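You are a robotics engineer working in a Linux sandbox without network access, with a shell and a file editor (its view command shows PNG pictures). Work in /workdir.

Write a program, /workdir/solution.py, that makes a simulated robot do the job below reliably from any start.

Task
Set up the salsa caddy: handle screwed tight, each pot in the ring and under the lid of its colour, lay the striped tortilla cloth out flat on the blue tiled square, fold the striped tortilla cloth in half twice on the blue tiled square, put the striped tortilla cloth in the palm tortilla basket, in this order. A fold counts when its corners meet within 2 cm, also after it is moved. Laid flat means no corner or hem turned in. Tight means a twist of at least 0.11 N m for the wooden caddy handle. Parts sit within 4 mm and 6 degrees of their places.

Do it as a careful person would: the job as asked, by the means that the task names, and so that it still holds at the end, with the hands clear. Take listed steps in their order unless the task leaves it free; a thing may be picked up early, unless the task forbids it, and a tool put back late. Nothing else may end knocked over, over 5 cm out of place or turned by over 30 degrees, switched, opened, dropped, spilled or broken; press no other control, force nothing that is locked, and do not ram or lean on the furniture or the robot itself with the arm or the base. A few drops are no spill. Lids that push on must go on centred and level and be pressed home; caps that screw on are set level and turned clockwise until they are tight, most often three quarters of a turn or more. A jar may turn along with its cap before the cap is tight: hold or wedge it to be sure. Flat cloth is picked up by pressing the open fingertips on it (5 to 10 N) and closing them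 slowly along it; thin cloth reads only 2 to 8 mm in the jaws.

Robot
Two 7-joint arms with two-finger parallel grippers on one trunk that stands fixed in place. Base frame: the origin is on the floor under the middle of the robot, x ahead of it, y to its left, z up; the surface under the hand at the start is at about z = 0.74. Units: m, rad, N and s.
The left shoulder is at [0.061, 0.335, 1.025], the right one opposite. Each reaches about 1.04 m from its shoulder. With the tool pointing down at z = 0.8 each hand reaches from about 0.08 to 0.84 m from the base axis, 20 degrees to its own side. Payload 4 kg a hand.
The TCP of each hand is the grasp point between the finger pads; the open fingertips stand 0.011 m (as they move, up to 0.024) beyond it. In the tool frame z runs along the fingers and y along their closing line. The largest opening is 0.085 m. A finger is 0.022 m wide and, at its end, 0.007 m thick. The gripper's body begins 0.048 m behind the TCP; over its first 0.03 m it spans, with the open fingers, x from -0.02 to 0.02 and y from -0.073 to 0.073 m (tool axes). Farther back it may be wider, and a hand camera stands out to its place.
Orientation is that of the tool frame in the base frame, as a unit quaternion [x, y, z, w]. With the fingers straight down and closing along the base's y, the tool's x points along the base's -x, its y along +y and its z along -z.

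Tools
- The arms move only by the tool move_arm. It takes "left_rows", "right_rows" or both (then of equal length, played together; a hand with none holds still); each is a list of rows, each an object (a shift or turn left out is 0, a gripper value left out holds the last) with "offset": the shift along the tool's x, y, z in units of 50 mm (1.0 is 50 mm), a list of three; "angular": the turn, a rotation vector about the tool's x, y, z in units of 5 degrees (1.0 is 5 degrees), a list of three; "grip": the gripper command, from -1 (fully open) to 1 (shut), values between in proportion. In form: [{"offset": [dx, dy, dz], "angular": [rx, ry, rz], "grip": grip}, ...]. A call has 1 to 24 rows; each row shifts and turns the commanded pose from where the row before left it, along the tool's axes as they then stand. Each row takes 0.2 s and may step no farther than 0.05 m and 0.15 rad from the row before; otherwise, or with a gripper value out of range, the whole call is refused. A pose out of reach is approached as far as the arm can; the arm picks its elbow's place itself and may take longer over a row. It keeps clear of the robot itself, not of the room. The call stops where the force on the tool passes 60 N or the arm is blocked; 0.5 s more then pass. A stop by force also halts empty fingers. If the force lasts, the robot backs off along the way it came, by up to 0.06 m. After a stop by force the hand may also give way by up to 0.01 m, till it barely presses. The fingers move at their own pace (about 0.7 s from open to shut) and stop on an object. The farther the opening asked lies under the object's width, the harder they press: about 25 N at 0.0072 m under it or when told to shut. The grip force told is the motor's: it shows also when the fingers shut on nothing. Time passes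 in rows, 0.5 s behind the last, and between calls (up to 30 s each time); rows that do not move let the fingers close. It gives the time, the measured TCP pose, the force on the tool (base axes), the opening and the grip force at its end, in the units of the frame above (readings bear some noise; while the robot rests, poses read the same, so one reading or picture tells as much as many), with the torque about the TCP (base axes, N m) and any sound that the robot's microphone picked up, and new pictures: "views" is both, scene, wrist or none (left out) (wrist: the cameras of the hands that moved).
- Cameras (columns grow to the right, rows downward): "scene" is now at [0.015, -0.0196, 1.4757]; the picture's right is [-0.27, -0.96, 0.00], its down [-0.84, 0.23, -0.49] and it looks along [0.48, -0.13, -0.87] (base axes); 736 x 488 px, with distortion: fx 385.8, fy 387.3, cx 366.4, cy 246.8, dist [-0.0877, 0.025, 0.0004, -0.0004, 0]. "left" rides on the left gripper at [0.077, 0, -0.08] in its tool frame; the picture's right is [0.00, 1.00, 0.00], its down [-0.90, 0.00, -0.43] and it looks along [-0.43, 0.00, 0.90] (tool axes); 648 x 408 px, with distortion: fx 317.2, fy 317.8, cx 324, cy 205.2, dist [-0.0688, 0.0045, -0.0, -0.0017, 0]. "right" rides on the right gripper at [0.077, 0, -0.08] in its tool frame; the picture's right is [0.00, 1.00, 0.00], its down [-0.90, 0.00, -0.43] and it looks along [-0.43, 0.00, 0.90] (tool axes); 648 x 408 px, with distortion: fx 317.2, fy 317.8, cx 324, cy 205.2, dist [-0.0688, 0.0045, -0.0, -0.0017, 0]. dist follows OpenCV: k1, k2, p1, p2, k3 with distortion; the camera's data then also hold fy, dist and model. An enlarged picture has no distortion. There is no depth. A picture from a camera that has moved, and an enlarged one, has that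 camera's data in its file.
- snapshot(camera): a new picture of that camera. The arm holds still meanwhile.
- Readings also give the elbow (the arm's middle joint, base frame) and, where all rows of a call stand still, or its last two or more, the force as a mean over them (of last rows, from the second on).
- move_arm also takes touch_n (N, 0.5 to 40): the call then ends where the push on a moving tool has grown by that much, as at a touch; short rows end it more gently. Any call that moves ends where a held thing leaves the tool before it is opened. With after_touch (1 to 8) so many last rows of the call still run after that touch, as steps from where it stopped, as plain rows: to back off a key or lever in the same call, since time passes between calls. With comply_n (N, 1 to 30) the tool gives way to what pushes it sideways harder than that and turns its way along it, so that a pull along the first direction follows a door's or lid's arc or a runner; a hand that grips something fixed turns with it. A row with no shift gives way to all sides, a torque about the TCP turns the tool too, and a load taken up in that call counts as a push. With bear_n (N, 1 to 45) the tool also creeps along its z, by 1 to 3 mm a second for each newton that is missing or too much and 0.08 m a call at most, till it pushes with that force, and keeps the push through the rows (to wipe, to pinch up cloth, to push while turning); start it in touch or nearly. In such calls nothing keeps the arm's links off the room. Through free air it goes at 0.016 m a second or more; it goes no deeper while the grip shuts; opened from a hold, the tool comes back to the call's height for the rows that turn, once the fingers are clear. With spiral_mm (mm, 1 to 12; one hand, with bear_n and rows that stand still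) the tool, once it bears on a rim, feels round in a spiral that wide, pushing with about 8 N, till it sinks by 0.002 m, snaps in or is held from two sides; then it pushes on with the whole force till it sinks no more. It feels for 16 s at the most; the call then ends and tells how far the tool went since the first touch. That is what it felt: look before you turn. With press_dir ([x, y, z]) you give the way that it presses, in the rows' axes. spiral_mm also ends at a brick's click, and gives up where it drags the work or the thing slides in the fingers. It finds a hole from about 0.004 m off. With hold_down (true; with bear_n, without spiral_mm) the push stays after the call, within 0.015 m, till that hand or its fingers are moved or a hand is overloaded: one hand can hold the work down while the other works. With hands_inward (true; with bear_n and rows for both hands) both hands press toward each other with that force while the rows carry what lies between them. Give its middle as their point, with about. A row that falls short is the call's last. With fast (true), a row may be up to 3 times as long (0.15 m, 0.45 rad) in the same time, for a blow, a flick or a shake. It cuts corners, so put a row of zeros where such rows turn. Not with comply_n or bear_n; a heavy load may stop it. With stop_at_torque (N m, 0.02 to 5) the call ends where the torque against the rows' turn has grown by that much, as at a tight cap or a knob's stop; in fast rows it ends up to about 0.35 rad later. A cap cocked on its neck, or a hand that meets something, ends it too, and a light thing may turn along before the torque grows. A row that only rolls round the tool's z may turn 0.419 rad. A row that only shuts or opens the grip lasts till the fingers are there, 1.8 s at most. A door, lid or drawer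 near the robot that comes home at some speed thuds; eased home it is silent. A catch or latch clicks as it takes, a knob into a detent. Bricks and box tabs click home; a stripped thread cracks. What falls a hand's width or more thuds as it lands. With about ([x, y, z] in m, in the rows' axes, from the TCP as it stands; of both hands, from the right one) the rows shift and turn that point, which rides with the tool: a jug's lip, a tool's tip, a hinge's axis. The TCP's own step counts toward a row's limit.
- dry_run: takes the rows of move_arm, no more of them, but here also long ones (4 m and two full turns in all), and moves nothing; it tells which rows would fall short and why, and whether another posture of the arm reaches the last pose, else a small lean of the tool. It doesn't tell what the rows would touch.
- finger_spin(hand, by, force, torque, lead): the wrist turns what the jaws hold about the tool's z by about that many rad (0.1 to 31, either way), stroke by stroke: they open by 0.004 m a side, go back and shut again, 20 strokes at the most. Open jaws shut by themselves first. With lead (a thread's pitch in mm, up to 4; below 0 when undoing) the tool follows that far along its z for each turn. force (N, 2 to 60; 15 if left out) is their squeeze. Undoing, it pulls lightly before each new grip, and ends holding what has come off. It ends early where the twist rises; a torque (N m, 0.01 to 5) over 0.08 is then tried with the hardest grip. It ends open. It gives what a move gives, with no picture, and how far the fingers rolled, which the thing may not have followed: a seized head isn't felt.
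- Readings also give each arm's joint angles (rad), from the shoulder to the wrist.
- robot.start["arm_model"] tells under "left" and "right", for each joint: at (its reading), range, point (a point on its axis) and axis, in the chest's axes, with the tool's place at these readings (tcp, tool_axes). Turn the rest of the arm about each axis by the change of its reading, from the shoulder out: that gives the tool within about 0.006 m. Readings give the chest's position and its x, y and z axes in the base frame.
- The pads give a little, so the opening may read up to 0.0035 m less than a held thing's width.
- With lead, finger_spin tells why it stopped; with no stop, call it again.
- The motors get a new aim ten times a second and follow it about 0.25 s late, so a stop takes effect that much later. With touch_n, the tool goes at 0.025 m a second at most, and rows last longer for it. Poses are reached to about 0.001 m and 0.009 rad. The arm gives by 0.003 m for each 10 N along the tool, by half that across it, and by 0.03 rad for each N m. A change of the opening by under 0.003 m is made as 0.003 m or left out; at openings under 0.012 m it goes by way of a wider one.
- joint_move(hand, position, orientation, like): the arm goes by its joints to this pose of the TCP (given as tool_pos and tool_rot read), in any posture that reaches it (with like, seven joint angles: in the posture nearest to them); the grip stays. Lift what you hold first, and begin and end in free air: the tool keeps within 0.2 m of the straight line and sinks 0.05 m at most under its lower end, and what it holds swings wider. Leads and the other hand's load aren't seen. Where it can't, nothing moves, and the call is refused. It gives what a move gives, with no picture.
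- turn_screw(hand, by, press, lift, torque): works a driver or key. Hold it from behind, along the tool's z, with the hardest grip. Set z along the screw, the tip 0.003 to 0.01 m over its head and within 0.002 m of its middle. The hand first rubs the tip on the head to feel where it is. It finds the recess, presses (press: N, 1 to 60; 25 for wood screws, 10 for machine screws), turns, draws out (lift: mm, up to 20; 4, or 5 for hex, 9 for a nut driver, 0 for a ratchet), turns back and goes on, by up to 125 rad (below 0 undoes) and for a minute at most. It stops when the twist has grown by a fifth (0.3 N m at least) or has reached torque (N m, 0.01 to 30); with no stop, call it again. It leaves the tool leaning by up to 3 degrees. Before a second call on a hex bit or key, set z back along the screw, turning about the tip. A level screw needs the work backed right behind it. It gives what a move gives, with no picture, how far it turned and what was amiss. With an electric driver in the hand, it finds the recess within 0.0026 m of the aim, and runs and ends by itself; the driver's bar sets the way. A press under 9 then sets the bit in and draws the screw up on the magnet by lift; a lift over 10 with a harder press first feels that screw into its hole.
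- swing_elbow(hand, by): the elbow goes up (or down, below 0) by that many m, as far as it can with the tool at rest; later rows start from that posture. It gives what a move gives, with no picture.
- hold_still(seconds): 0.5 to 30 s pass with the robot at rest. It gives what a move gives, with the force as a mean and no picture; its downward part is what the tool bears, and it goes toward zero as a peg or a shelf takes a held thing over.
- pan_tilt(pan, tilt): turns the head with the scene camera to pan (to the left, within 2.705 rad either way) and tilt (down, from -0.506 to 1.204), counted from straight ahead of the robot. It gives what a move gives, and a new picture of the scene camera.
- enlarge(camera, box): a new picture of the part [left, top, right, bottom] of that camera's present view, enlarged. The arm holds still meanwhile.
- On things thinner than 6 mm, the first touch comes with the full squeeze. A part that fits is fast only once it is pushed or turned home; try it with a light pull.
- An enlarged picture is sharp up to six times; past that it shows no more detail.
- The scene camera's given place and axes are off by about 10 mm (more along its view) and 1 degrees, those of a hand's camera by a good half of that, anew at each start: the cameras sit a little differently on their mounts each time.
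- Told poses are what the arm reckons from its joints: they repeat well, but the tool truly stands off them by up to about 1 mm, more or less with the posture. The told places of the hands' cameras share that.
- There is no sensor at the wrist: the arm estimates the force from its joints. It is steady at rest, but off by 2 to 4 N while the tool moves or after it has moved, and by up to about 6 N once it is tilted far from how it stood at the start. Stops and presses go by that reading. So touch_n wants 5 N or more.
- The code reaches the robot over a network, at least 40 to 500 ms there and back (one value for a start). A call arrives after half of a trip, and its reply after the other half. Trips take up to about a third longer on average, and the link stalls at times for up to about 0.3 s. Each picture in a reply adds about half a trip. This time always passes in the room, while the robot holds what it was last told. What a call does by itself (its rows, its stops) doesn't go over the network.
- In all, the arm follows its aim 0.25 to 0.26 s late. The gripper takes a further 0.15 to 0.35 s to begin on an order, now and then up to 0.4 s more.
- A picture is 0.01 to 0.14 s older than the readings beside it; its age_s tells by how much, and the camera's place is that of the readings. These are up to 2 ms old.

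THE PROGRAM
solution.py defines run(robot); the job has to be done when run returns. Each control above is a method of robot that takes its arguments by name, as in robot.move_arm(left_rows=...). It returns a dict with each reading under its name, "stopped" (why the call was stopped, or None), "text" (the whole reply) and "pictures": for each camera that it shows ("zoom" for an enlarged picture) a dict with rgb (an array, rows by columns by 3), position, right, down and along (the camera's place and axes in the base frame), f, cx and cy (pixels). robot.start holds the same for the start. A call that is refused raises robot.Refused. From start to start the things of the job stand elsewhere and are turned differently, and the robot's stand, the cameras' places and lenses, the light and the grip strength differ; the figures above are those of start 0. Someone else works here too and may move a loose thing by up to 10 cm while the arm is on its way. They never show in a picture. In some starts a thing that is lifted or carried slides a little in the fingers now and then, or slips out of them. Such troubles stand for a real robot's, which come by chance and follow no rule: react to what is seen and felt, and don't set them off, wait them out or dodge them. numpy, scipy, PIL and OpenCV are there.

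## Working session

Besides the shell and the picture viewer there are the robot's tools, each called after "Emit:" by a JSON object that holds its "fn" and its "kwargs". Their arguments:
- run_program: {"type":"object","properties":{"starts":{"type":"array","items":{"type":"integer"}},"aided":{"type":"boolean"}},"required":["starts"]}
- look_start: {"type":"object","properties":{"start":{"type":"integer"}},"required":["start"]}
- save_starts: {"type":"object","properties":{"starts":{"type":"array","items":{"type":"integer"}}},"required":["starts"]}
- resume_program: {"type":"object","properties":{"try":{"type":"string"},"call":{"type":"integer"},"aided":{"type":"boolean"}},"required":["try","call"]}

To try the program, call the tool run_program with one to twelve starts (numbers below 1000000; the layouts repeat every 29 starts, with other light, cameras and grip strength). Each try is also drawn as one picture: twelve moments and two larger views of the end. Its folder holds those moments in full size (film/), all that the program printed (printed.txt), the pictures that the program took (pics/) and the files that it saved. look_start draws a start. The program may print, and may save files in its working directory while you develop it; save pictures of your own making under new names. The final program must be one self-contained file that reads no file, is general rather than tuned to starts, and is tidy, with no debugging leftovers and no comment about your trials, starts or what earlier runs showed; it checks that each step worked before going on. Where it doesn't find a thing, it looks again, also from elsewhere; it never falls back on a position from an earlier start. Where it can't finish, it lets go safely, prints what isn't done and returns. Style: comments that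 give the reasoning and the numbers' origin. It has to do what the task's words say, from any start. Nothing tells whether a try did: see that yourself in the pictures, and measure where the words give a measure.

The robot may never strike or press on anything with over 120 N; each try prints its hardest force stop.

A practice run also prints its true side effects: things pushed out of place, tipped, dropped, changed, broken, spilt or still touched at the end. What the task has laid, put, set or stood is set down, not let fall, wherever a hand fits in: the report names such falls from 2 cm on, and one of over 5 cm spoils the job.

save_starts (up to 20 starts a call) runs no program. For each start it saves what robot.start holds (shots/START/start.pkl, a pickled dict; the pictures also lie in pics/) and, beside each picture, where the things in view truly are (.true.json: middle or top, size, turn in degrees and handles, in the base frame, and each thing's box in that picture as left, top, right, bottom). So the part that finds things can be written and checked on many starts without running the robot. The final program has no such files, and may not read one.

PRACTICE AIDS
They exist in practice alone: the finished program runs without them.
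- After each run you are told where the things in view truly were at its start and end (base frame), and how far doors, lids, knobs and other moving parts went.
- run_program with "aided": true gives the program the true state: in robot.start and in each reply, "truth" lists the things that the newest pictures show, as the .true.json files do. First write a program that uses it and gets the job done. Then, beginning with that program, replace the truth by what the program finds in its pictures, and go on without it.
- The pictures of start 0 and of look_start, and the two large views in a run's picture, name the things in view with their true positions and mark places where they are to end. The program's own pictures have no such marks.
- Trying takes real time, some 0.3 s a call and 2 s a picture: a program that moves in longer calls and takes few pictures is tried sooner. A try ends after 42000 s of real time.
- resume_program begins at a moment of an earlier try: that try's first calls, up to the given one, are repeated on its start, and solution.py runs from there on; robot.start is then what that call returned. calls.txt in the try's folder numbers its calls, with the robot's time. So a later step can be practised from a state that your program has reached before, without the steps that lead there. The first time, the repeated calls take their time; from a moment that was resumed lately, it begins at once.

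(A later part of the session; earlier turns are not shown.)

```bash
cd /workdir/dev; cat src/55_grip.py; cat src/90_main.py; cat src/00_head.py; cat mk.sh r0.py r1.py
```

```text
# ---------------------------------------------------------------- holding the cloth

PINCH = 0.04                # opening from which flat cloth buckles up surely, in a ridge 2 cm high
HELD = 0.0009               # shut jaws read 0, or 0.0015 and more with cloth in them
DOUBLE = 0.0022             # a ridge of one layer reads 0.0015 to 0.0021, one of two layers more
CROSSED = 1.7               # the line between the hands can't turn farther: the forearms would meet
# A hand as balls (x, y, z, radius) in its tool frame, measured in pictures: fingers and their
# links, the camera and its bracket, the box opposite to that, the body and the wrist.
HAND_SHAPE = np.array([(0, 0.02, 0.008, 0.014), (0, -0.02, 0.008, 0.014), (0, 0.035, -0.025, 0.018),
                       (0, -0.035, -0.025, 0.018), (0, 0.045, -0.06, 0.025), (0, -0.045, -0.06, 0.025),
                       (0.08, 0, -0.088, 0.024), (0.06, 0, -0.125, 0.025), (-0.042, 0, -0.085, 0.026),
                       (0, 0, -0.1, 0.045), (0, 0, -0.16, 0.05), (0, 0, -0.23, 0.06), (0, 0, -0.31, 0.07)])


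def hand_balls(hand, pose):
    """The hand's balls in the base frame, and one more for the forearm, on its way to the shoulder."""
    balls = np.column_stack([pose[0] + HAND_SHAPE[:, :3] @ pose[1].T, HAND_SHAPE[:, 3]])
    return np.vstack([balls, balls[-1] + [*0.11 * unit(SHOULDER[hand][:2] - balls[-1, :2]), 0, -0.02]])


def tips_at(hand, xy, height, yaw, lean=(0, 0, 0)):
    """The pose that has the fingertips at this place; on the table, level with each other if it can be."""
    arguments = hand, above(xy, height), pointing_down(yaw, lean), (0, 0, fingertips(PINCH / 2))
    pose = within_reach(*arguments, level_jaws=height < 0.03 and abs(arguments[2][2, 1]) < 0.01)
    reached = np.linalg.norm(wrist_of(pose) - SHOULDER[hand]) < WRIST_RANGE[1] + 0.003
    return pose if reached and pose[1][2, 2] < -np.cos(0.62) else within_reach(*arguments)


def wrist_of(pose):
    return pose[0] - WRIST_BACK * pose[1][:, 2]


def room(hand, pose, blocks):
    """The hand's gap to the blocks, and to the other upper arm, which the wrist meets 0.18 m from
    its shoulder. A lean that lifts a fingertip off the table counts as no room."""
    gap = min(block.clearance(hand_balls(hand, pose)) for block in blocks)
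    gap = min(gap, dist(wrist_of(pose), SHOULDER[OTHER[hand]]) - 0.19)
    return min(gap, 0.2 - abs(pose[1][2, 1])) if (pose[0] + fingertips(0) * pose[1][:, 2])[2] < TABLE + 0.0075 else gap


def press(rig, hands, force):
    """Bear on the table with the fingertips; the push takes a second or two to build up."""
    for _ in range(5):
        rig.move(Leg(dict.fromkeys(hands), rows=4), bear_n=force)
        if min(rig.force(hand)[2] for hand in hands) > force - 2:
            return


def level_with(rig, poses):
    """The poses, at the height at which the hands now bear on the table."""
    return {hand: (np.append(pos[:2], rig.pos(hand)[2]), rot) for hand, (pos, rot) in poses.items()}


def pinch(rig, goals, force=7, layered=False):
    """Press on the cloth and close slowly along it, while the hands slide to their goals. `layered`
    cloth is gathered in one go, or its lower layers would slide out. Otherwise the press is eased
    for the last 0.012 m, or the cloth would climb up outside the fingers and keep a kink; and the
    jaws pause at 0.005 m, since they give their full squeeze only to what they meet within 0.006 m.
    Returns whether every hand has got some."""
    hands = list(goals)
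    press(rig, hands, force)
    goals = level_with(rig, goals)
    for _ in range(3):
        with contextlib.suppress(Slipped):      # a heap that gives way between the fingers is reported so too
            width, rest = max(rig.opening(hand) for hand in hands), 0 if layered else 0.012
            gather = Leg(goals, opening=(width, rest), rows=max(1, (width - rest) / 0.0041))    # the jaws' least step is 0.003
            if layered:
                rig.move(gather, Leg(goals, rows=2), bear_n=force)
            else:
                rig.move(gather, bear_n=force)
                rig.move(*(Leg({hand: rig.shifted(hand, rise * UP) for hand in hands}, opening=opening, rows=rows)
                           for rise, opening, rows in ((0.0025, None, 1), (0.0035, 0.005, 3), (0.005, 0, 4))))
            break
    note("pinch", [rig.opening(hand) for hand in hands], [rig.state[hand + "_finger_force"] for hand in hands])
    return min(rig.opening(hand) for hand in hands) > HELD


def check_hold(rig, hands):
    if min(rig.opening(hand) for hand in hands) < HELD:
        raise Slipped("the cloth slipped out of the fingers")


def station(left, right, height=0.004):
    """Where two hands stand together: x and y of their middle, the direction that has the left hand
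    on its left, their distance, the height of their fingertips, and how far they lean ahead."""
    return np.array([*(left + right) / 2, wrap(heading(left - right) - np.pi / 2), dist(left, right), height, 0])


def altered(place, span=None, height=None):
    return np.array([*place[:3], place[3] if span is None else span, place[4] if height is None else height, place[5]])


def stations(frame, span, path):
    """The stations of a path that is given as (x in the frame, height) or (x, height, lean)."""
    return [np.array([*frame.world((x, 0)), frame.yaw, span, height, sum(lean)]) for x, height, *lean in path]


class Pair:
    """Both hands moving as one, their jaws closing across the line between them. Each has its
    camera on the outside or (flipped) on the inside, as suits the stations on its `route` best."""

    def __init__(self, rig, blocks, route):
        self.rig, self.blocks, self.place = rig, blocks, route[0]
        options = []
        for self.flips in itertools.product((0, np.pi), repeat=2):
            gaps, poses = zip(*map(self.stand, route))
            turns = np.unwrap([[wrist_turn(hand, pos, yaw_and_lean(rot)[0]) for hand, (pos, rot) in both.items()]
                               for both in poses], axis=0)
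            options.append((min(*gaps, 0.05 * (3.15 - np.abs(turns).max())) - 1e-4 * sum(self.flips), self.flips))
        self.margin, self.flips = max(options)

    def stand(self, place):
        """The least gap and the hands' poses at a station. The hands lean about their closing
        lines, no more than keeps them 0.015 m off each other and off what stands about."""
        frame, leans = Frame(place[:2], place[2]), np.arange(-0.45, 0.46, 0.05)
        yaws = place[2] + np.add(self.flips, (-np.pi / 2, np.pi / 2))
        poses = [[tips_at(hand, frame.world((0, SIDE[hand] * place[3] / 2)), place[4], yaw,
                          lean * pointing_down(yaw)[:, 1] + place[5] * np.append(frame.axes[1], 0))
                  for lean in leans] for hand, yaw in zip(HANDS, yaws)]
        left, right = (np.array([hand_balls(hand, pose) for pose in side]) for hand, side in zip(HANDS, poses))
        left, right = left[:, None, :, None], right[None, :, None, :]
        between = (np.linalg.norm(left[..., :3] - right[..., :3], axis=-1) - left[..., 3] - right[..., 3]).min(axis=(2, 3))
        free = np.minimum.outer(*([room(hand, pose, self.blocks) for pose in side] for hand, side in zip(HANDS, poses)))
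        gaps, slant = np.minimum(np.minimum(between, free), 0.015), np.add.outer(leans ** 2, leans ** 2)
        best = np.unravel_index(np.argmax(gaps - 0.04 * slant), gaps.shape)
        return gaps[best] - 0.01 * slant[best], {hand: side[number] for hand, side, number in zip(HANDS, poses, best)}

    def glide(self, route, speed=0.13, opening=None, **options):
        legs = []
        for place in route:
            steps = np.linspace(self.place, place, 2 + int(abs(place[2] - self.place[2]) / 0.24))[1:]
            legs += [Leg(self.stand(step)[1], speed if self.place[4] > 0.055 else speed / 2, opening) for step in steps]
            self.place = place
        return self.rig.move(*legs, **options)

    def come_down(self, opening=PINCH):
        """The hands turn while they are well apart, and above the caddy's handle (0.142 m)."""
        note("pair", self.place, self.flips, self.margin)
        if self.margin < 0:
            raise Trouble("there is no room for the hands at the cloth")
        self.glide([altered(self.place, max(self.place[3], 0.26), 0.19), altered(self.place, height=0.16),
                    altered(self.place, height=0.026),
                    altered(self.place, height=0.004 + fingertips(opening) - fingertips(PINCH))], 0.2, opening)

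    def lift(self, height, then):
        self.glide([altered(self.place, height=height), then])
        self.rig.move(Leg(dict.fromkeys(HANDS), rows=3))        # lets the cloth stop swinging
        note("lifted", [self.rig.opening(hand) for hand in HANDS])
        check_hold(self.rig, HANDS)

    def pinch(self, place, **how):
        self.place = place
        return pinch(self.rig, self.stand(place)[1], **how)

    def slide(self, place, force, **jaws):
        """Move with the fingertips pressed on: they grip the cloth better than the table does."""
        press(self.rig, HANDS, force)
        self.place = place
        self.rig.move(Leg(level_with(self.rig, self.stand(place)[1]), 0.04, **jaws), bear_n=force)

    def smooth_out(self, place, opening=PINCH):
        """Opening the jaws on the table draws the pinched ridge out flat."""
        with contextlib.suppress(Slipped):      # the ridge is meant to leave them
            self.slide(place, 8, opening=(0.004, opening), rows=8)
        self.leave()

    def let_go(self, opening):
        self.rig.move(Leg(dict.fromkeys(HANDS), opening=opening, rows=4))
        self.leave()

    def leave(self):
        """The jaws open on the way up, so that no crease stays wedged between them."""
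        for place, opening in ((altered(self.place, height=0.025), None), (altered(self.place, height=0.16), PINCH),
                               (altered(self.place, max(self.place[3], 0.26), 0.2), None)):
            try:
                self.glide([place], 0.2, opening)
            except Slipped:     # open fingers that come off the cloth can be reported so too
                self.glide([place], 0.2, opening)


# ---------------------------------------------------------------- the job

def find_workplace(rig):
    """Find the tiled square with the head, then use its stars to calibrate all three cameras."""
    for hand in HANDS:
        rig.home(hand)
    for aim in ((0.5, 0.0), (0.5, 0.25), (0.5, -0.25), (0.8, 0.0)):
        square = find_square(rig.turn_head(np.array(aim)))
        if square:
            break
    else:
        raise Trouble("the blue tiled square was not seen")
    rig.turn_head(square.world((0, 0.05)))
    views = [rig.zoom(square.centre, 0.25)]
    for hand in HANDS:
        views += [rig.look_from(hand, square.world((x, y * SIDE[hand])), height, np.pi + turn * SIDE[hand])
                  for x, y, height, turn in ((0, 0.03, 0.4, 1.57), (0, 0.15, 0.36, 0), (0.04, 0, 0.3, 0),
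                                             (0, -0.15, 0.36, 0), (0, 0, 0.4, -1.57))]
        rig.home(hand)
    square, rig.mounts = calibrate(views, square)
    return square


def persist(step, *arguments, tries=4):
    """Run a step, which looks anew each time, until it works."""
    for left in range(tries - 1, -1, -1):
        try:
            return step(*arguments)
        except Trouble as trouble:
            print(f"{step.__name__}: {trouble}")
            if not left:
                raise


def run(robot):
    rig = Rig(robot)
    undone = ["handle", *(f"{colour} {kind}" for kind in ("pot", "lid") for colour in COLOURS), "cloth"]
    try:
        square = persist(find_workplace, rig)
        caddy = Caddy(rig, square)
        persist(caddy.mount_handle)
        undone.remove("handle")
        for colour, kind in itertools.product(persist(caddy.order), ("pot", "lid")):
            persist(caddy.place, kind, colour)
            undone.remove(f"{colour} {kind}")
        rig.home(caddy.hand)
        persist(ClothJob(rig, square, caddy.layout.stud).do)
        undone.remove("cloth")
    except Trouble:
        print("Not done:", ", ".join(undone))
    for hand in HANDS:
        with contextlib.suppress(Trouble):
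            rig.go(hand, opening=OPEN)
            rig.home(hand)
"""Set up the salsa caddy, then spread, fold and put away the tortilla cloth."""
import contextlib
import functools
import itertools

import cv2
import numpy as np
from scipy import ndimage
from scipy.optimize import least_squares
from scipy.spatial.transform import Rotation

cv2.setNumThreads(1)

TABLE = 0.74                # height of the work top, from the task
UP = np.array([0.0, 0.0, 1.0])
HANDS = ("left", "right")
SIDE = {"left": 1, "right": -1}
OTHER = {"left": "right", "right": "left"}


class Trouble(Exception):
    """A step did not work; the message says what was seen or felt."""


class Slipped(Trouble):
    """What a hand held has left it."""


class FellShort(Trouble):
    """An arm did not get all the way to a pose."""


# ---------------------------------------------------------------- geometry

def unit(v):
    v = np.asarray(v, float)
    return v / np.maximum(np.linalg.norm(v, axis=-1, keepdims=True), 1e-12)


def dist(a, b):
    """Distance in the plane of the table."""
    return float(np.hypot(a[0] - b[0], a[1] - b[1]))


def heading(v):
    return float(np.arctan2(v[1], v[0]))


def toward(angle):
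    return np.array([np.cos(angle), np.sin(angle)])


def wrap(angle, period=2 * np.pi):
    return (angle + period / 2) % period - period / 2


def above(xy, height):
    """The point that stands `height` over the table at xy."""
    xy = np.asarray(xy, float)[..., :2]
    return np.concatenate([xy, np.full(xy.shape[:-1] + (1,), TABLE + height)], axis=-1)


def turned(rotvec):
    return Rotation.from_rotvec(rotvec).as_matrix()


def rotvec_of(matrix):
    return Rotation.from_matrix(matrix).as_rotvec()


def swing(a, b):
    """Rotation vector of the shortest turn that takes direction a to b."""
    axis = np.cross(a, b)
    return unit(axis) * np.arctan2(np.linalg.norm(axis), np.dot(a, b))


class Frame:
    """A place and a turn on the table."""

    def __init__(self, centre, yaw=0.0):
        self.centre, self.yaw = np.array(centre[:2], float), float(yaw)
        self.axes = np.array([toward(yaw), toward(yaw + np.pi / 2)])

    def world(self, local):
        return self.centre + np.asarray(local, float) @ self.axes

    def local(self, point):
        return (np.asarray(point, float)[..., :2] - self.centre) @ self.axes.T


class Chart:
    """A map of a part of the table: rows run along the frame's x, columns along its y."""

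    def __init__(self, frame, x_range, y_range, cell):
        self.frame, self.cell = frame, cell
        self.origin = np.array([x_range[0], y_range[0]])
        grid = np.meshgrid(np.arange(*x_range, cell), np.arange(*y_range, cell), indexing="ij")
        self.xy = frame.world(np.stack(grid, axis=-1)).astype(np.float32)

    def point(self, row_col):
        return self.frame.world(self.origin + np.asarray(row_col, float) * self.cell)

    def index(self, point):
        return (self.frame.local(point) - self.origin) / self.cell

    def read(self, layer, points):
        """Values of a layer of this chart at points of the table; 0 outside it."""
        where = np.moveaxis(self.index(points), -1, 0)
        return ndimage.map_coordinates(layer.astype(np.float32, copy=False), where, order=1)


def disc(radius):
    return cv2.getStructuringElement(cv2.MORPH_ELLIPSE, (2 * radius + 1, 2 * radius + 1))


def opened(mask, radius):
    return cv2.morphologyEx(mask.astype(np.uint8), cv2.MORPH_OPEN, disc(radius)) > 0


def closed(mask, radius):
    return cv2.morphologyEx(mask.astype(np.uint8), cv2.MORPH_CLOSE, disc(radius)) > 0


def grown(mask, radius):
    return cv2.dilate(mask.astype(np.uint8), disc(radius)) > 0


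def main_blob(mask, weight=None):
    """The connected part of a mask that holds the most weight (the most cells, if none)."""
    labels, count = ndimage.label(mask)
    if count == 0:
        return mask
    sums = ndimage.sum(mask if weight is None else weight, labels, np.arange(1, count + 1))
    return labels == 1 + np.argmax(sums)


def outline(mask):
    """(row, column) points round the largest blob of a mask."""
    contours, _ = cv2.findContours(mask.astype(np.uint8), cv2.RETR_EXTERNAL, cv2.CHAIN_APPROX_NONE)
    return max(contours, key=cv2.contourArea)[:, 0, ::-1]


def bounding_box(points, near_yaw=0.0):
    """Smallest rectangle round points: its frame (within 45 degrees of near_yaw) and its sides."""
    _, _, angle = cv2.minAreaRect(np.asarray(points * 1000, np.float32))
    frame = Frame((0, 0), near_yaw + wrap(np.radians(angle) - near_yaw, np.pi / 2))
    local = frame.local(points)
    low, high = local.min(axis=0), local.max(axis=0)
    return Frame(frame.world((low + high) / 2), frame.yaw), high - low


#!/bin/bash
cd /workdir/dev; echo "P=dict($1)" > rp.py; python3 build.py dbg.py r0.py ${R:-r1.py} rp.py
CALS=[([0.4648036711796062, 0.08048392493279398], -0.0010225242409893092, {'scene': [-0.001906970984276569, -0.0033635648907065253, 0.005465933715456269, 0.008905206443643747, -0.0008093770921435666, -0.017342951416736634, -4.992268520870157e-05, -3.4098733907017526e-05, 2.7651975717484497e-05], 'left': [-0.0014259557601442843, -0.0016505806411072916, 0.002358543187730253, -0.0039451376241229925, -0.0032901390038072133, -0.014956271858800722, -2.7224425979897707e-05, -0.00010305114379369792, 0.00010500055001985164], 'right': [0.0028325919419081684, 0.002696269155640038, 0.000410088536890483, 0.0012400385898486202, -0.005120704658912121, -0.005019589648074382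, 7.715696532140252e-05, 0.0001371950679736853, -6.755280631020886e-05]}, [0.585, -0.22]), ([0.4146588928613961, 0.030445779362523], 0.0007660050812391388, {'scene': [-0.005980289246319347, 0.00819171145813922, -0.008160136144971636, -0.007839271300279567, -0.00685829278732374, 0.0017817538521043177, 0.00011770557423978882, -4.140108413720146e-05, -2.78350065767355e-05], 'left': [0.0007204338962554565, 0.005393568947904113, -0.005780928548064711, -0.005231580255731234, 0.0010970796716394966, -0.013024341016283488, -0.000321281256889265, 0.00038334996716587344, -0.00016286452325597458], 'right': [-0.003527265272647649, 0.0012086741679739202, -0.006068034424443618, -0.0017801652486748335, -0.0004135519199078447, -0.006229140898946319, 0.00020285561791916684, -0.00034143978890260163, -0.00015673069121056226]}, [0.559, -0.22])]
def resumed(robot):
    rig=Rig(robot); rig.head=rig.call('snapshot',camera='scene')['pictures']['scene']
    c,y,m,b=min(CALS,key=lambda e:dist(e[3],TRUTH['stone caddy base']['centre']))
    square=Frame(c,y); rig.mounts={k:np.array(v) for k,v in m.items()}
    keep('cal',(square.centre,square.yaw,rig.mounts,TRUTH))
    return rig,square
PEEK=True
def pinch(rig, goals, force=7, layered=False):
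    hands=list(goals); force=P.get('force',force); rest=P.get('rest',0)/1e3
    press(rig,hands,force)
    start={h:rig.pos(h) for h in hands}; goals=level_with(rig,goals)
    width=max(rig.opening(h) for h in hands); share=(width-rest)/(width-0.003) if rest else 1
    mid={h:(start[h]+share*(goals[h][0]-start[h]),goals[h][1]) for h in hands}
    gather=Leg(mid,opening=(width,rest),rows=max(1,(width-rest)/P.get('step',0.0041)))
    up=lambda r:{h:(goals[h][0]+UP*r/1e3,goals[h][1]) for h in hands}
    if not rest: rig.move(gather,Leg(mid,rows=2),bear_n=force)
    elif P.get('one'): rig.move(gather,*(Leg(up(r),opening=o/1e3,rows=n) for r,o,n in P['one']),bear_n=force)
    else:
        rig.move(gather,bear_n=force)
        if P.get('mid'): rig.snap('left')
        g=level_with(rig,goals)
        rig.move(*(Leg({h:(rig.pos(h)+(g[h][0]-rig.pos(h))*(o is not None)+UP*r/1e3,g[h][1]) for h in hands},opening=None if o is None else o/1e3,rows=n) for r,o,n in P.get('rises',((2.5,None,1),(3.5,5,3),(5,0,4)))))
    note("pinch",[rig.opening(h) for h in hands],[rig.state[h+"_finger_force"] for h in hands])
    return min(rig.opening(h) for h in hands)>HELD
class Enough(Exception): pass
_lift=Pair.lift
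def _dlift(self,h,then):
    _lift(self,h if P.get('full') else 0.17,then if P.get('full') else altered(self.place,height=0.17))
    if P.get('show'):
        rig=self.rig; self.glide([np.array([0.6,0.04,0,self.place[3],0.4,0])]); rig.move(Leg(dict.fromkeys(HANDS),rows=3))
        rig.head=rig.call('pan_tilt',pan=0.05,tilt=0.6)['pictures']['scene']
        v=View(rig.head,'scene',rig.mounts['scene']); u,w=v.project(above((0.6,0.04),0.35)[None])[0]
        rig.call('enlarge',camera='scene',box=[int(u-66),int(w-44),int(u+66),int(w+44)])
    if not P.get('full'): peek(self.rig); raise Enough()
Pair.lift=_dlift
def pa(self,sheet):
    left,_,_,right=sheet.corners
    across,opening=unit(left-right),P.get('open',40)/1e3
    start=station(left-P.get('il',22)/1e3*across,right+P.get('ir',18)/1e3*across)
    start[:2]-=(P.get('bite',23)/1e3-opening/2)*toward(start[2])
    return self.carry_doubled(start,[(self.basket.frame,LAY_IN_BASKET)],opening,HELD,(0.003-opening/2)*toward(start[2]),force=8,layered=True)
def show(rig):
    rig.move(Leg(dict.fromkeys(HANDS),rows=3))
    v=View(rig.call('pan_tilt',pan=0.05,tilt=0.6)['pictures']['scene'],'scene',rig.mounts['scene']); u,w=v.project(above((0.6,0.04),0.33)[None])[0]
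    rig.call('enlarge',camera='scene',box=[int(u-90),int(w-60),int(u+90),int(w+60)])
def pc(self,sheet):
    rig,hand=self.rig,'left'
    out=unit(sheet.corners[3]-sheet.corners[1]); opening=P.get('open',50)/1e3; bite=P.get('bite',36)/1e3
    xy=sheet.corners[3]+(opening/2-bite)*out; yaw=min((heading(out)+s*np.pi/2 for s in(1,-1)),key=lambda a:abs(wrist_turn(hand,xy,a)))
    rig.move(Leg({hand:tips_at(hand,xy,0.17,yaw)},opening=opening),Leg({hand:tips_at(hand,xy,0.03,yaw)},0.2),Leg({hand:tips_at(hand,xy,0.005,yaw)},0.1))
    xy=xy+(0.003-opening/2)*out
    pinch(rig,{hand:tips_at(hand,xy,0,yaw)},8); peek(rig)
    rig.go(hand,tips_at(hand,xy,0.23,yaw),0.13)
    if P.get('show'):
        rig.go(hand,tips_at(hand,(0.6,0.04),0.4,yaw-heading(out)),0.15); show(rig)
    way=Frame(self.basket.frame.centre,self.basket.frame.yaw+np.radians(P.get('dir',-45))); yaw+=way.yaw-heading(out)
    path=P.get('path',[(-0.17,0.23),(-0.17,0.18),(-0.03,0.12),(0.065,0.025),(0.078,0.013)])
    poses=[tips_at(hand,way.world((s,0)),z,yaw) for s,z in path]
    rig.move(Leg({hand:poses[0]},0.15),Leg({hand:None},rows=3)); note('lifted',[rig.opening(hand)]); peek(rig)
    if P.get('film'):
        for p in poses[1:]:
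            rig.move(Leg({hand:p},0.1)); rig.zoom(way.world((-0.03,0)),0.2); peek(rig)
    else: rig.move(*(Leg({hand:p},0.1) for p in poses[1:]))
    rig.go(hand,opening=0.022,rows=4); rig.go(hand,rig.raised(hand,0.2))
def f2(self,sheet):
    left,right=sheet.corners[[0,1]].mean(axis=0),sheet.corners[[2,3]].mean(axis=0)
    start=station(left+P.get('il',30)/1e3*unit(right-left),right+P.get('ir',16)/1e3*unit(left-right))
    start[:2]+=P.get('dx',0)/1e3*toward(start[2])
    return self.carry_doubled(start,[(self.spot,FOLD_OVER_EDGE)],P.get('open',45)/1e3,HELD,force=16,layered=True)
def run(robot):
    rig,sq=resumed(robot); log('P',P)
    try:
        c=ClothJob(rig,sq,np.array(TRUTH['stone caddy base']['centre'][:2]))
        sheet=c.look(); c.look_at_basket(); note_sheet(c,sheet)
        globals()[P['do']](c,sheet)
        if P['do']=='f2': note_sheet(c,c.look())
        else: c.check_basket()
        log('NOTE DONE')
    except Enough: pass
    except Exception: log(_tb.format_exc())
```

```bash
cd /workdir/dev; cat pb.py; cat rs.py; for r in 066 078 079 104 105; do timeout 60 python3 pb.py "$r*"; done 2>&1 | cut -c1-260
```

```text
import sys,glob,re,numpy as np
gap=lambda c:np.linalg.norm(c[:,None,:2]-c[:,:2],axis=2).max()
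for g in sys.argv[1:]:
  for run in sorted(glob.glob('/workdir/runs/'+g)):
    prev=None;pin=None
    try: L=open(run+'/out.txt').read().split('\n')
    except: continue
    for l in L:
        if l.startswith(('NOTE lifted')): pin=[round(x*1e3,1) for x in eval(re.search(r'\[.*?\]',l).group(0))]
        if l.startswith('NOTE pinch'): pp=l[11:]
        if l.startswith('NOTE basket'): b=l.split()[3:]
        if l.startswith('NOTE look'):
            m=re.search(r'([\d.]+) (\[\[.*\]\])',l)
            if not m: continue
            c=np.array(eval(m.group(2)))
            if prev is not None and prev[:,1].mean()<200 and c[:,1].mean()>220 and gap(prev)<45 and c[:,0].mean()<40:
                o=np.argsort(prev[:,2]); f=lambda c:' '.join('(%d,%d,%d)'%(*(p[:2]-c[o[0],:2]),p[2]) for p in c[o])
                print(run[14:],'look',l.split()[2],'%3d -> %3d'%(gap(prev),gap(c)),pin,pp,'\n     ',ps,f(prev),'->',f(c))
            prev=c; ps=re.search(r'sides.*?blunt \[.*?\]',l); ps=re.sub(r'[. ]+',' ',ps.group(0)) if ps else ''
"""resume series: parameters, pinch, hang"""
import sys,glob,re,numpy as np
gap=lambda c:np.linalg.norm(c[:,None,:2]-c[:,:2],axis=2).max()
for g in sys.argv[1:]:
  for run in sorted(glob.glob('/workdir/runs/'+g)):
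    out=[run[14:17]]; prev=None; pk=0
    for l in open(run+'/out.txt').read().split('\n'):
        if l.startswith('P '): out.append(re.sub(r"[{}' ]",'',l[2:]))
        if l.startswith('NOTE lifted'): out.append([round(x*1e3,1) for x in eval(re.search(r'\[.*?\]',l).group(0))])
        if l.startswith('NOTE pinch'): out.append(re.sub(r'0\.00(\d)(\d?)',r'\1.\2',l[11:]).replace(',',''))
        if re.match(r'\S*(Trouble|Error|Slipped|Short)',l): out.append(l[:90])
        f=lambda c:' '.join('(%d,%d,%d)'%tuple(p) for p in c[o])
        if l.startswith('PEEK'):
            c=np.array(eval(l[5:])); pk+=1
            out.append('\n    pinch '+f(c-prev) if pk==1 else 'hang '+f(c-np.r_[c[o[0],:2],0]))
        if l.startswith('NOTE look'):
            m=re.search(r'([\d.]+) (\[\[.*\]\])',l); c=np.array(eval(m.group(2)))
            if prev is None:
                prev=c; o=np.argsort(c[:,2]+100*(c[:,0]<c[:,0].max()-100))
            else: out.append('end '+f(c-np.r_[c[o[0],:2],0])+' gap %d '%gap(c)+re.sub(r'[. ]+',' ',re.search(r'str.*?blunt \[.*?\]',l).group(0)))
    print(*out)
066_start100 look 9  13 ->   7 [4.4, 2.3] [0.0048, 0.0023] [10.1, 45.1] 
      sides [153 149 152 147 ] blunt [4 4 7 3 ] (0,0,1) (-11,-3,1) (-12,-1,2) (-13,-3,4) -> (0,0,6) (-4,-2,6) (-6,-4,7) (-6,-5,9)
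066_start90 look 12  13 ->   8 [3.2, 2.5] [0.0036, 0.0025] [28.3, 41.4] 
      sides [151 150 155 148 ] blunt [6 4 5 5 ] (0,0,1) (-9,-4,4) (-13,-2,5) (-11,-4,6) -> (0,0,6) (-6,1,7) (-7,5,11) (-7,2,12)
066_start91 look 21  27 ->  74 [1.9, 4.0] [0.0036, 0.0043] [2.9, 6.4] 
      sides [155 156 153 143 ] blunt [ 3 10 5 4 ] (0,0,1) (-9,-5,1) (17,3,2) (0,-5,2) -> (0,0,6) (30,58,7) (36,59,6) (9,-10,27)
066_start97 look 12  18 ->   5 [3.2, 2.4] [0.0036, 0.0024] [44.0, 44.0] 
      sides [154 146 152 145 ] blunt [3 4 4 4 ] (0,0,1) (18,3,1) (5,-3,1) (6,-1,14) -> (0,0,8) (2,-1,6) (2,-1,7) (4,-4,21)
066_start99 look 9  12 ->   5 [4.2, 2.7] [0.0046, 0.003] [20.9, 20.8] 
      sides [153 146 153 144 ] blunt [2 3 5 4 ] (0,0,1) (-5,2,2) (-10,8,2) (-7,7,5) -> (0,0,6) (-1,2,7) (-4,3,8) (-3,-1,9)
078_start132 look 4   7 ->   7 [3.2, 3.6] [0.0036, 0.0036] [19.8, 14.4] 
      sides [151 149 153 147 ] blunt [4 2 3 5 ] (0,0,1) (-6,-4,1) (-6,2,1) (-4,-4,11) -> (0,0,6) (0,4,7) (-3,0,7) (3,-3,16)
079_start181 look 20  28 ->   4 [2.4, 2.4] [0.0024, 0.0024] [17.0, 37.9] 
      sides [153 146 154 143 ] blunt [2 4 6 2 ] (0,0,0) (-22,13,3) (-25,13,4) (-24,12,5) -> (0,0,6) (0,4,9) (-3,1,10) (-2,0,11)
104_start199 look 9  10 ->  23 [3.2, 3.2] [0.004, 0.0044] [7.5, 5.8] 
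      sides [154 153 143 143 ] blunt [10 3 6 4 ] (0,0,1) (-5,0,2) (-6,-8,3) (-2,-5,5) -> (0,0,6) (0,4,7) (-5,-19,11) (12,-8,10)
104_start200 look 17  10 ->  32 [3.2, 3.2] [0.0035, 0.0032] [40.6, 9.5] 
      sides [148 148 149 145 ] blunt [1 5 5 4 ] (0,0,1) (6,5,1) (-2,-1,2) (4,3,9) -> (0,0,15) (-1,-11,6) (-1,11,11) (18,15,11)
104_start202 look 9   7 ->  50 [3.2, 2.8] [0.0037, 0.0028] [26.7, 26.6] 
      sides [152 149 151 143 ] blunt [2 3 4 3 ] (0,0,1) (-7,1,2) (-5,-3,7) (-6,0,9) -> (0,0,18) (-45,12,6) (-47,4,8) (-50,5,8)
104_start205 look 16  11 ->  48 [2.0, 3.7] [0.0037, 0.0041] [2.9, 2.9] 
      sides [150 147 152 143 ] blunt [2 3 5 6 ] (0,0,1) (7,6,1) (0,5,3) (11,3,15) -> (0,0,6) (3,4,6) (-1,5,7) (36,32,19)
104_start217 look 15   9 ->  43 [2.0, 3.5] [0.0053, 0.004] [4.4, 5.3] 
      sides [147 151 152 143 ] blunt [1 5 6 4 ] (0,0,1) (1,-4,8) (8,2,9) (0,1,11) -> (0,0,6) (6,-2,19) (36,25,6) (5,7,24)
104_start219 look 16   7 ->  62 [1.7, 2.3] [0.008, 0.0027] [17.0, 30.7] 
      sides [153 150 154 145 ] blunt [4 3 4 4 ] (0,0,1) (-7,3,2) (-2,5,3) (-5,3,3) -> (0,0,8) (-3,11,9) (43,45,6) (-2,9,10)
104_start219 look 27  15 ->  24 [3.6, 2.7] [0.0036, 0.0063] [4.7, 7.2] 
      sides [151 156 154 141 ] blunt [2 9 8 2 ] (0,0,1) (-3,-5,1) (-4,1,2) (9,4,2) -> (0,0,6) (0,-4,6) (-2,4,9) (19,12,6)
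105_start209 look 24   4 ->  19 [3.2, 3.5] [0.0035, 0.004] [7.3, 8.3] 
      sides [148 146 150 142 ] blunt [3 2 5 2 ] (0,0,1) (2,1,1) (1,2,3) (4,2,4) -> (0,0,6) (2,1,6) (3,3,15) (18,7,8)
105_start210 look 17   7 ->   7 [2.3, 3.2] [0.004, 0.0036] [28.7, 11.8] 
      sides [153 147 152 146 ] blunt [3 3 4 4 ] (0,0,1) (-5,0,1) (-6,-4,2) (-6,-2,6) -> (0,0,6) (-5,-1,6) (-5,-5,7) (-4,0,13)
105_start214 look 11   7 ->   4 [3.1, 2.4] [0.0031, 0.0024] [36.8, 36.6] 
      sides [154 147 152 144 ] blunt [3 3 6 3 ] (0,0,1) (6,3,1) (1,-3,7) (1,-1,9) -> (0,0,7) (0,1,6) (0,-3,11) (-1,-2,14)
105_start230 look 14  15 -> 100 [2.0, 3.6] [0.0024, 0.004] [5.7, 6.6] 
      sides [152 149 154 143 ] blunt [2 6 7 3 ] (0,0,1) (10,8,1) (-3,-1,3) (2,1,3) -> (0,0,18) (39,87,6) (-1,-5,18) (39,80,7)
```

```bash
cd /workdir/dev; for r in 106 107 108 109 110 111 112 113; do timeout 60 python3 rs.py "$r*"; done 2>&1 | cut -c1-220; cat dbg.py | head -120
```

```text
106 do:pa,rest:14,bite:27,open:44,mid:1 [2.4 2.] [44.7 45.1] 
    pinch (-4,-3,0) (-4,-4,0) (-4,-4,0) (-1,-5,1) [2.4, 2.0] hang (0,0,65) (1,7,67) (-24,-12,69) (-25,-17,75)
107 do:pa,rest:14,bite:32,open:48,mid:1 [2.4 2.4] [44.4 44.6] 
    pinch (-8,-9,0) (-8,-10,0) (-7,-10,1) (-2,-5,1) [2.4, 2.4] hang (0,0,34) (0,5,33) (-13,-9,38) (-10,4,55)
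108 do:pa,rest:14,bite:23,open:40,mid:1 [1.7 4.1] [44.9 6.6] 
    pinch (-2,0,0) (-2,-1,0) (-3,-1,0) (-3,-1,0) [1.7, 4.1] hang (0,0,33) (1,-5,21) (-14,-14,23) (-28,6,40)
109 do:pa,rest:18,bite:37,open:52,mid:1,rises:((3,None,1),(6,5,3),(7,0,4)) [2.7 2.] [44.4 44.6] 
    pinch (-3,5,0) (-3,4,0) (-4,5,0) (6,12,-1) [2.7, 2.0] hang (0,0,34) (-4,7,34) (-16,-3,48) (-11,15,68)
110 do:pa,rest:5,bite:30,open:46,step:0.0083,one:((4,5,1),(5,0,3)),full:1 [4.1 2.] [6.6 44.8] 
    pinch (1,-4,0) (1,-5,0) (1,-4,0) (4,-4,0) [2.4, 2.0] hang (0,0,60) (-1,6,61) (-17,-10,64) (-19,1,85) end (0,0,6) (-1,3,7) (-1,-13,10) (14,3,15) gap 21 str 0 91 sides [148 149 149 150 ] blunt [12 2 2 6 ] <run_path>.Tr
111 do:pa,rest:14,bite:32,open:48,mid:1,show:1 [2.4 2.4] [44.9 44.6] 
    pinch (-8,-10,0) (-8,-11,0) (-7,-10,0) (-1,-4,-1) [2.4, 2.4] hang (0,0,262) (0,6,262) (-12,-9,266) (-9,8,286)
112 do:pc,rest:14,show:1 [2.4] [45.1] 
    pinch (7,2,0) (7,1,0) (7,2,0) (7,2,0) [2.4] hang (0,0,58) (-3,-11,51) (-12,-11,58) (-17,-4,60) end (0,0,14) (-13,-1,16) (-16,-6,14) (-17,-4,21) gap 17 str 0 93 sides [148 151 148 146 ] blunt [8 4 4 9 ] <run_path>.Tro
113 do:pc,rest:14,bite:40,open:52,film:1,path:[(-0.18,0.23),(-0.18,0.19),(-0.1,0.17),(-0.03,0.12),(0.02,0.07),(0.06,0.03),(0.074,0.013)] [2.4] [44.8] 
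    pinch (1,0,0) (1,-1,0) (1,-1,-1) (1,-1,0) [2.4] hang (0,0,65) (-32,2,53) (-59,0,59) (-69,-1,65) hang (0,0,23) (-34,13,11) (-61,9,16) (-71,8,22) hang (0,0,6) (-29,10,1) (-58,-1,4) (-64,6,13) hang (0,0,9) (-33,-1,1) (-
# ---- debug wrapper (development only)
import time as _time, pickle as _pickle, builtins as _b, traceback as _tb
np.set_printoptions(precision=4,suppress=True,linewidth=200)
TRUTH={}; REAL=5000
def log(*a):
    with open('out.txt','a') as f: _b.print(*a,file=f)
_call=Rig.call
_n=[0]; _t0=_time.time()
def _note(r,name,args):
    for x in r.get('truth') or []: TRUTH[x['name']]=x
    with open('log.pkl','ab') as f:
        _pickle.dump((_n[0],name,{k:v for k,v in r.items() if k!='pictures'}),f)
def _dcall(self,control,**k):
    if _time.time()-_t0>REAL: raise TimeoutError()
    try: r=_call(self,control,**k)
    except Trouble as e:
        log('   REFUSED',control,e); raise
    _n[0]+=1
    _note(r,control,k)
    if 'left_tool_pos' in r and control not in('snapshot','enlarge'):
        hs=[h for h in HANDS if h+'_rows' in k or k.get('hand')==h]
        extra=[l for l in r['text'].split('\n') if not l.startswith(('left_','right_','chest','head','clock','truth','stopped','left joints allow','right joints allow'))]
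        opts={a:b for a,b in k.items() if not a.endswith('_rows') and a not in('position','orientation','like')}
        log(f"  #{_n[0]} {control} t={r['clock']} real={_time.time()-_t0:.0f}",opts or '',*[f"{h[0]}[{len(k.get(h+'_rows',()))}] p={r[h+'_tool_pos']} F={r[h+'_ft_force']} Mz={r[h+'_moment'][2]} o={r[h+'_opening']} g={r[h+'_finger_force']} q7={r[h+'_joint angles'][6]} e={r[h+'_elbow']}" for h in hs],r['stopped'] or '',extra or '')
    else: log(f"  #{_n[0]} {control}",k.get('camera',''))
    return r
Rig.call=_dcall
_init=Rig.__init__
def _dinit(self,robot):
    _init(self,robot); _note(robot.start,'start',{})
Rig.__init__=_dinit
def keep(name,obj): _pickle.dump(obj,open(name+'.pkl','wb'))
NAME={'red pot':'red salsa pot','green pot':'green salsa pot','white pot':'white cream pot','red lid':'red pot lid','green lid':'green pot lid','white lid':'white pot lid','brown handle':'wooden caddy handle'}
HALF={'pot':.021,'lid':.015,'handle':.062}
def perr(p):
    t=TRUTH.get(NAME.get(str(p)))
    s=f"{p} s{p.support:.2f} t{np.degrees(p.tilt):.0f}"
    return s+(f"/{t['tilt']} e{((p.at(HALF[p.kind])-t['centre'])*1e3).round(1)}" if t else f" {p.foot}")
def note(tag,*a):
    log('NOTE',tag,*[perr(x) if isinstance(x,Part) and tag!='seat' else (round(float(x),4) if isinstance(x,(float,np.floating)) else x) for x in a])
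def print(*a): log('PRINT',*a)
_lay=Layout.__init__
def _dlay(self,*a):
    _lay(self,*a); t=TRUTH.get('stone caddy base')
    log('NOTE layout stud',((self.stud-t['centre'])[:2]*1e3).round(1) if t else self.stud,' | '.join(perr(t) if t.kind!='ring' else '%.2f'%t.support for t in self.tops.values()),'H %.2f'%self.handle.support,'loose',*['%s%s%.2f'%(p.colour[0],p.kind[0],p.support) for p in self.loose.values()])
Layout.__init__=_dlay
ROUNDS=13; _k=[0]; PEEK=False
def own(): return np.array(TRUTH['striped tortilla cloth']['own_corners'])
def keep_look(view):
    _k[0]+=1; keep('look%02d'%_k[0],('' if view.camera=='scene' else '*',view.picture,TRUTH.get('striped tortilla cloth')))
def note_sheet(job,s):
    t=TRUTH.get('striped tortilla cloth')
    log('NOTE look',_k[0],'open %.2f str %.2f sides %s blunt %s'%(s.open,s.straight,(s.sides*1e3).round(),(s.blunt*1e3).round()) if s else None,*((t['lies_open'],(np.c_[job.square.local(own()),own()[:,2]-TABLE]*1000).round().astype(int).tolist()) if t else ()))
def peek(rig):
    if PEEK:
        rig.snap('left'); log('PEEK',((own()-TRUTH['blue tiled square'].get('top',TRUTH['blue tiled square'].get('centre')))*1000).round().astype(int).tolist())
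def hanging(pair): pass
```

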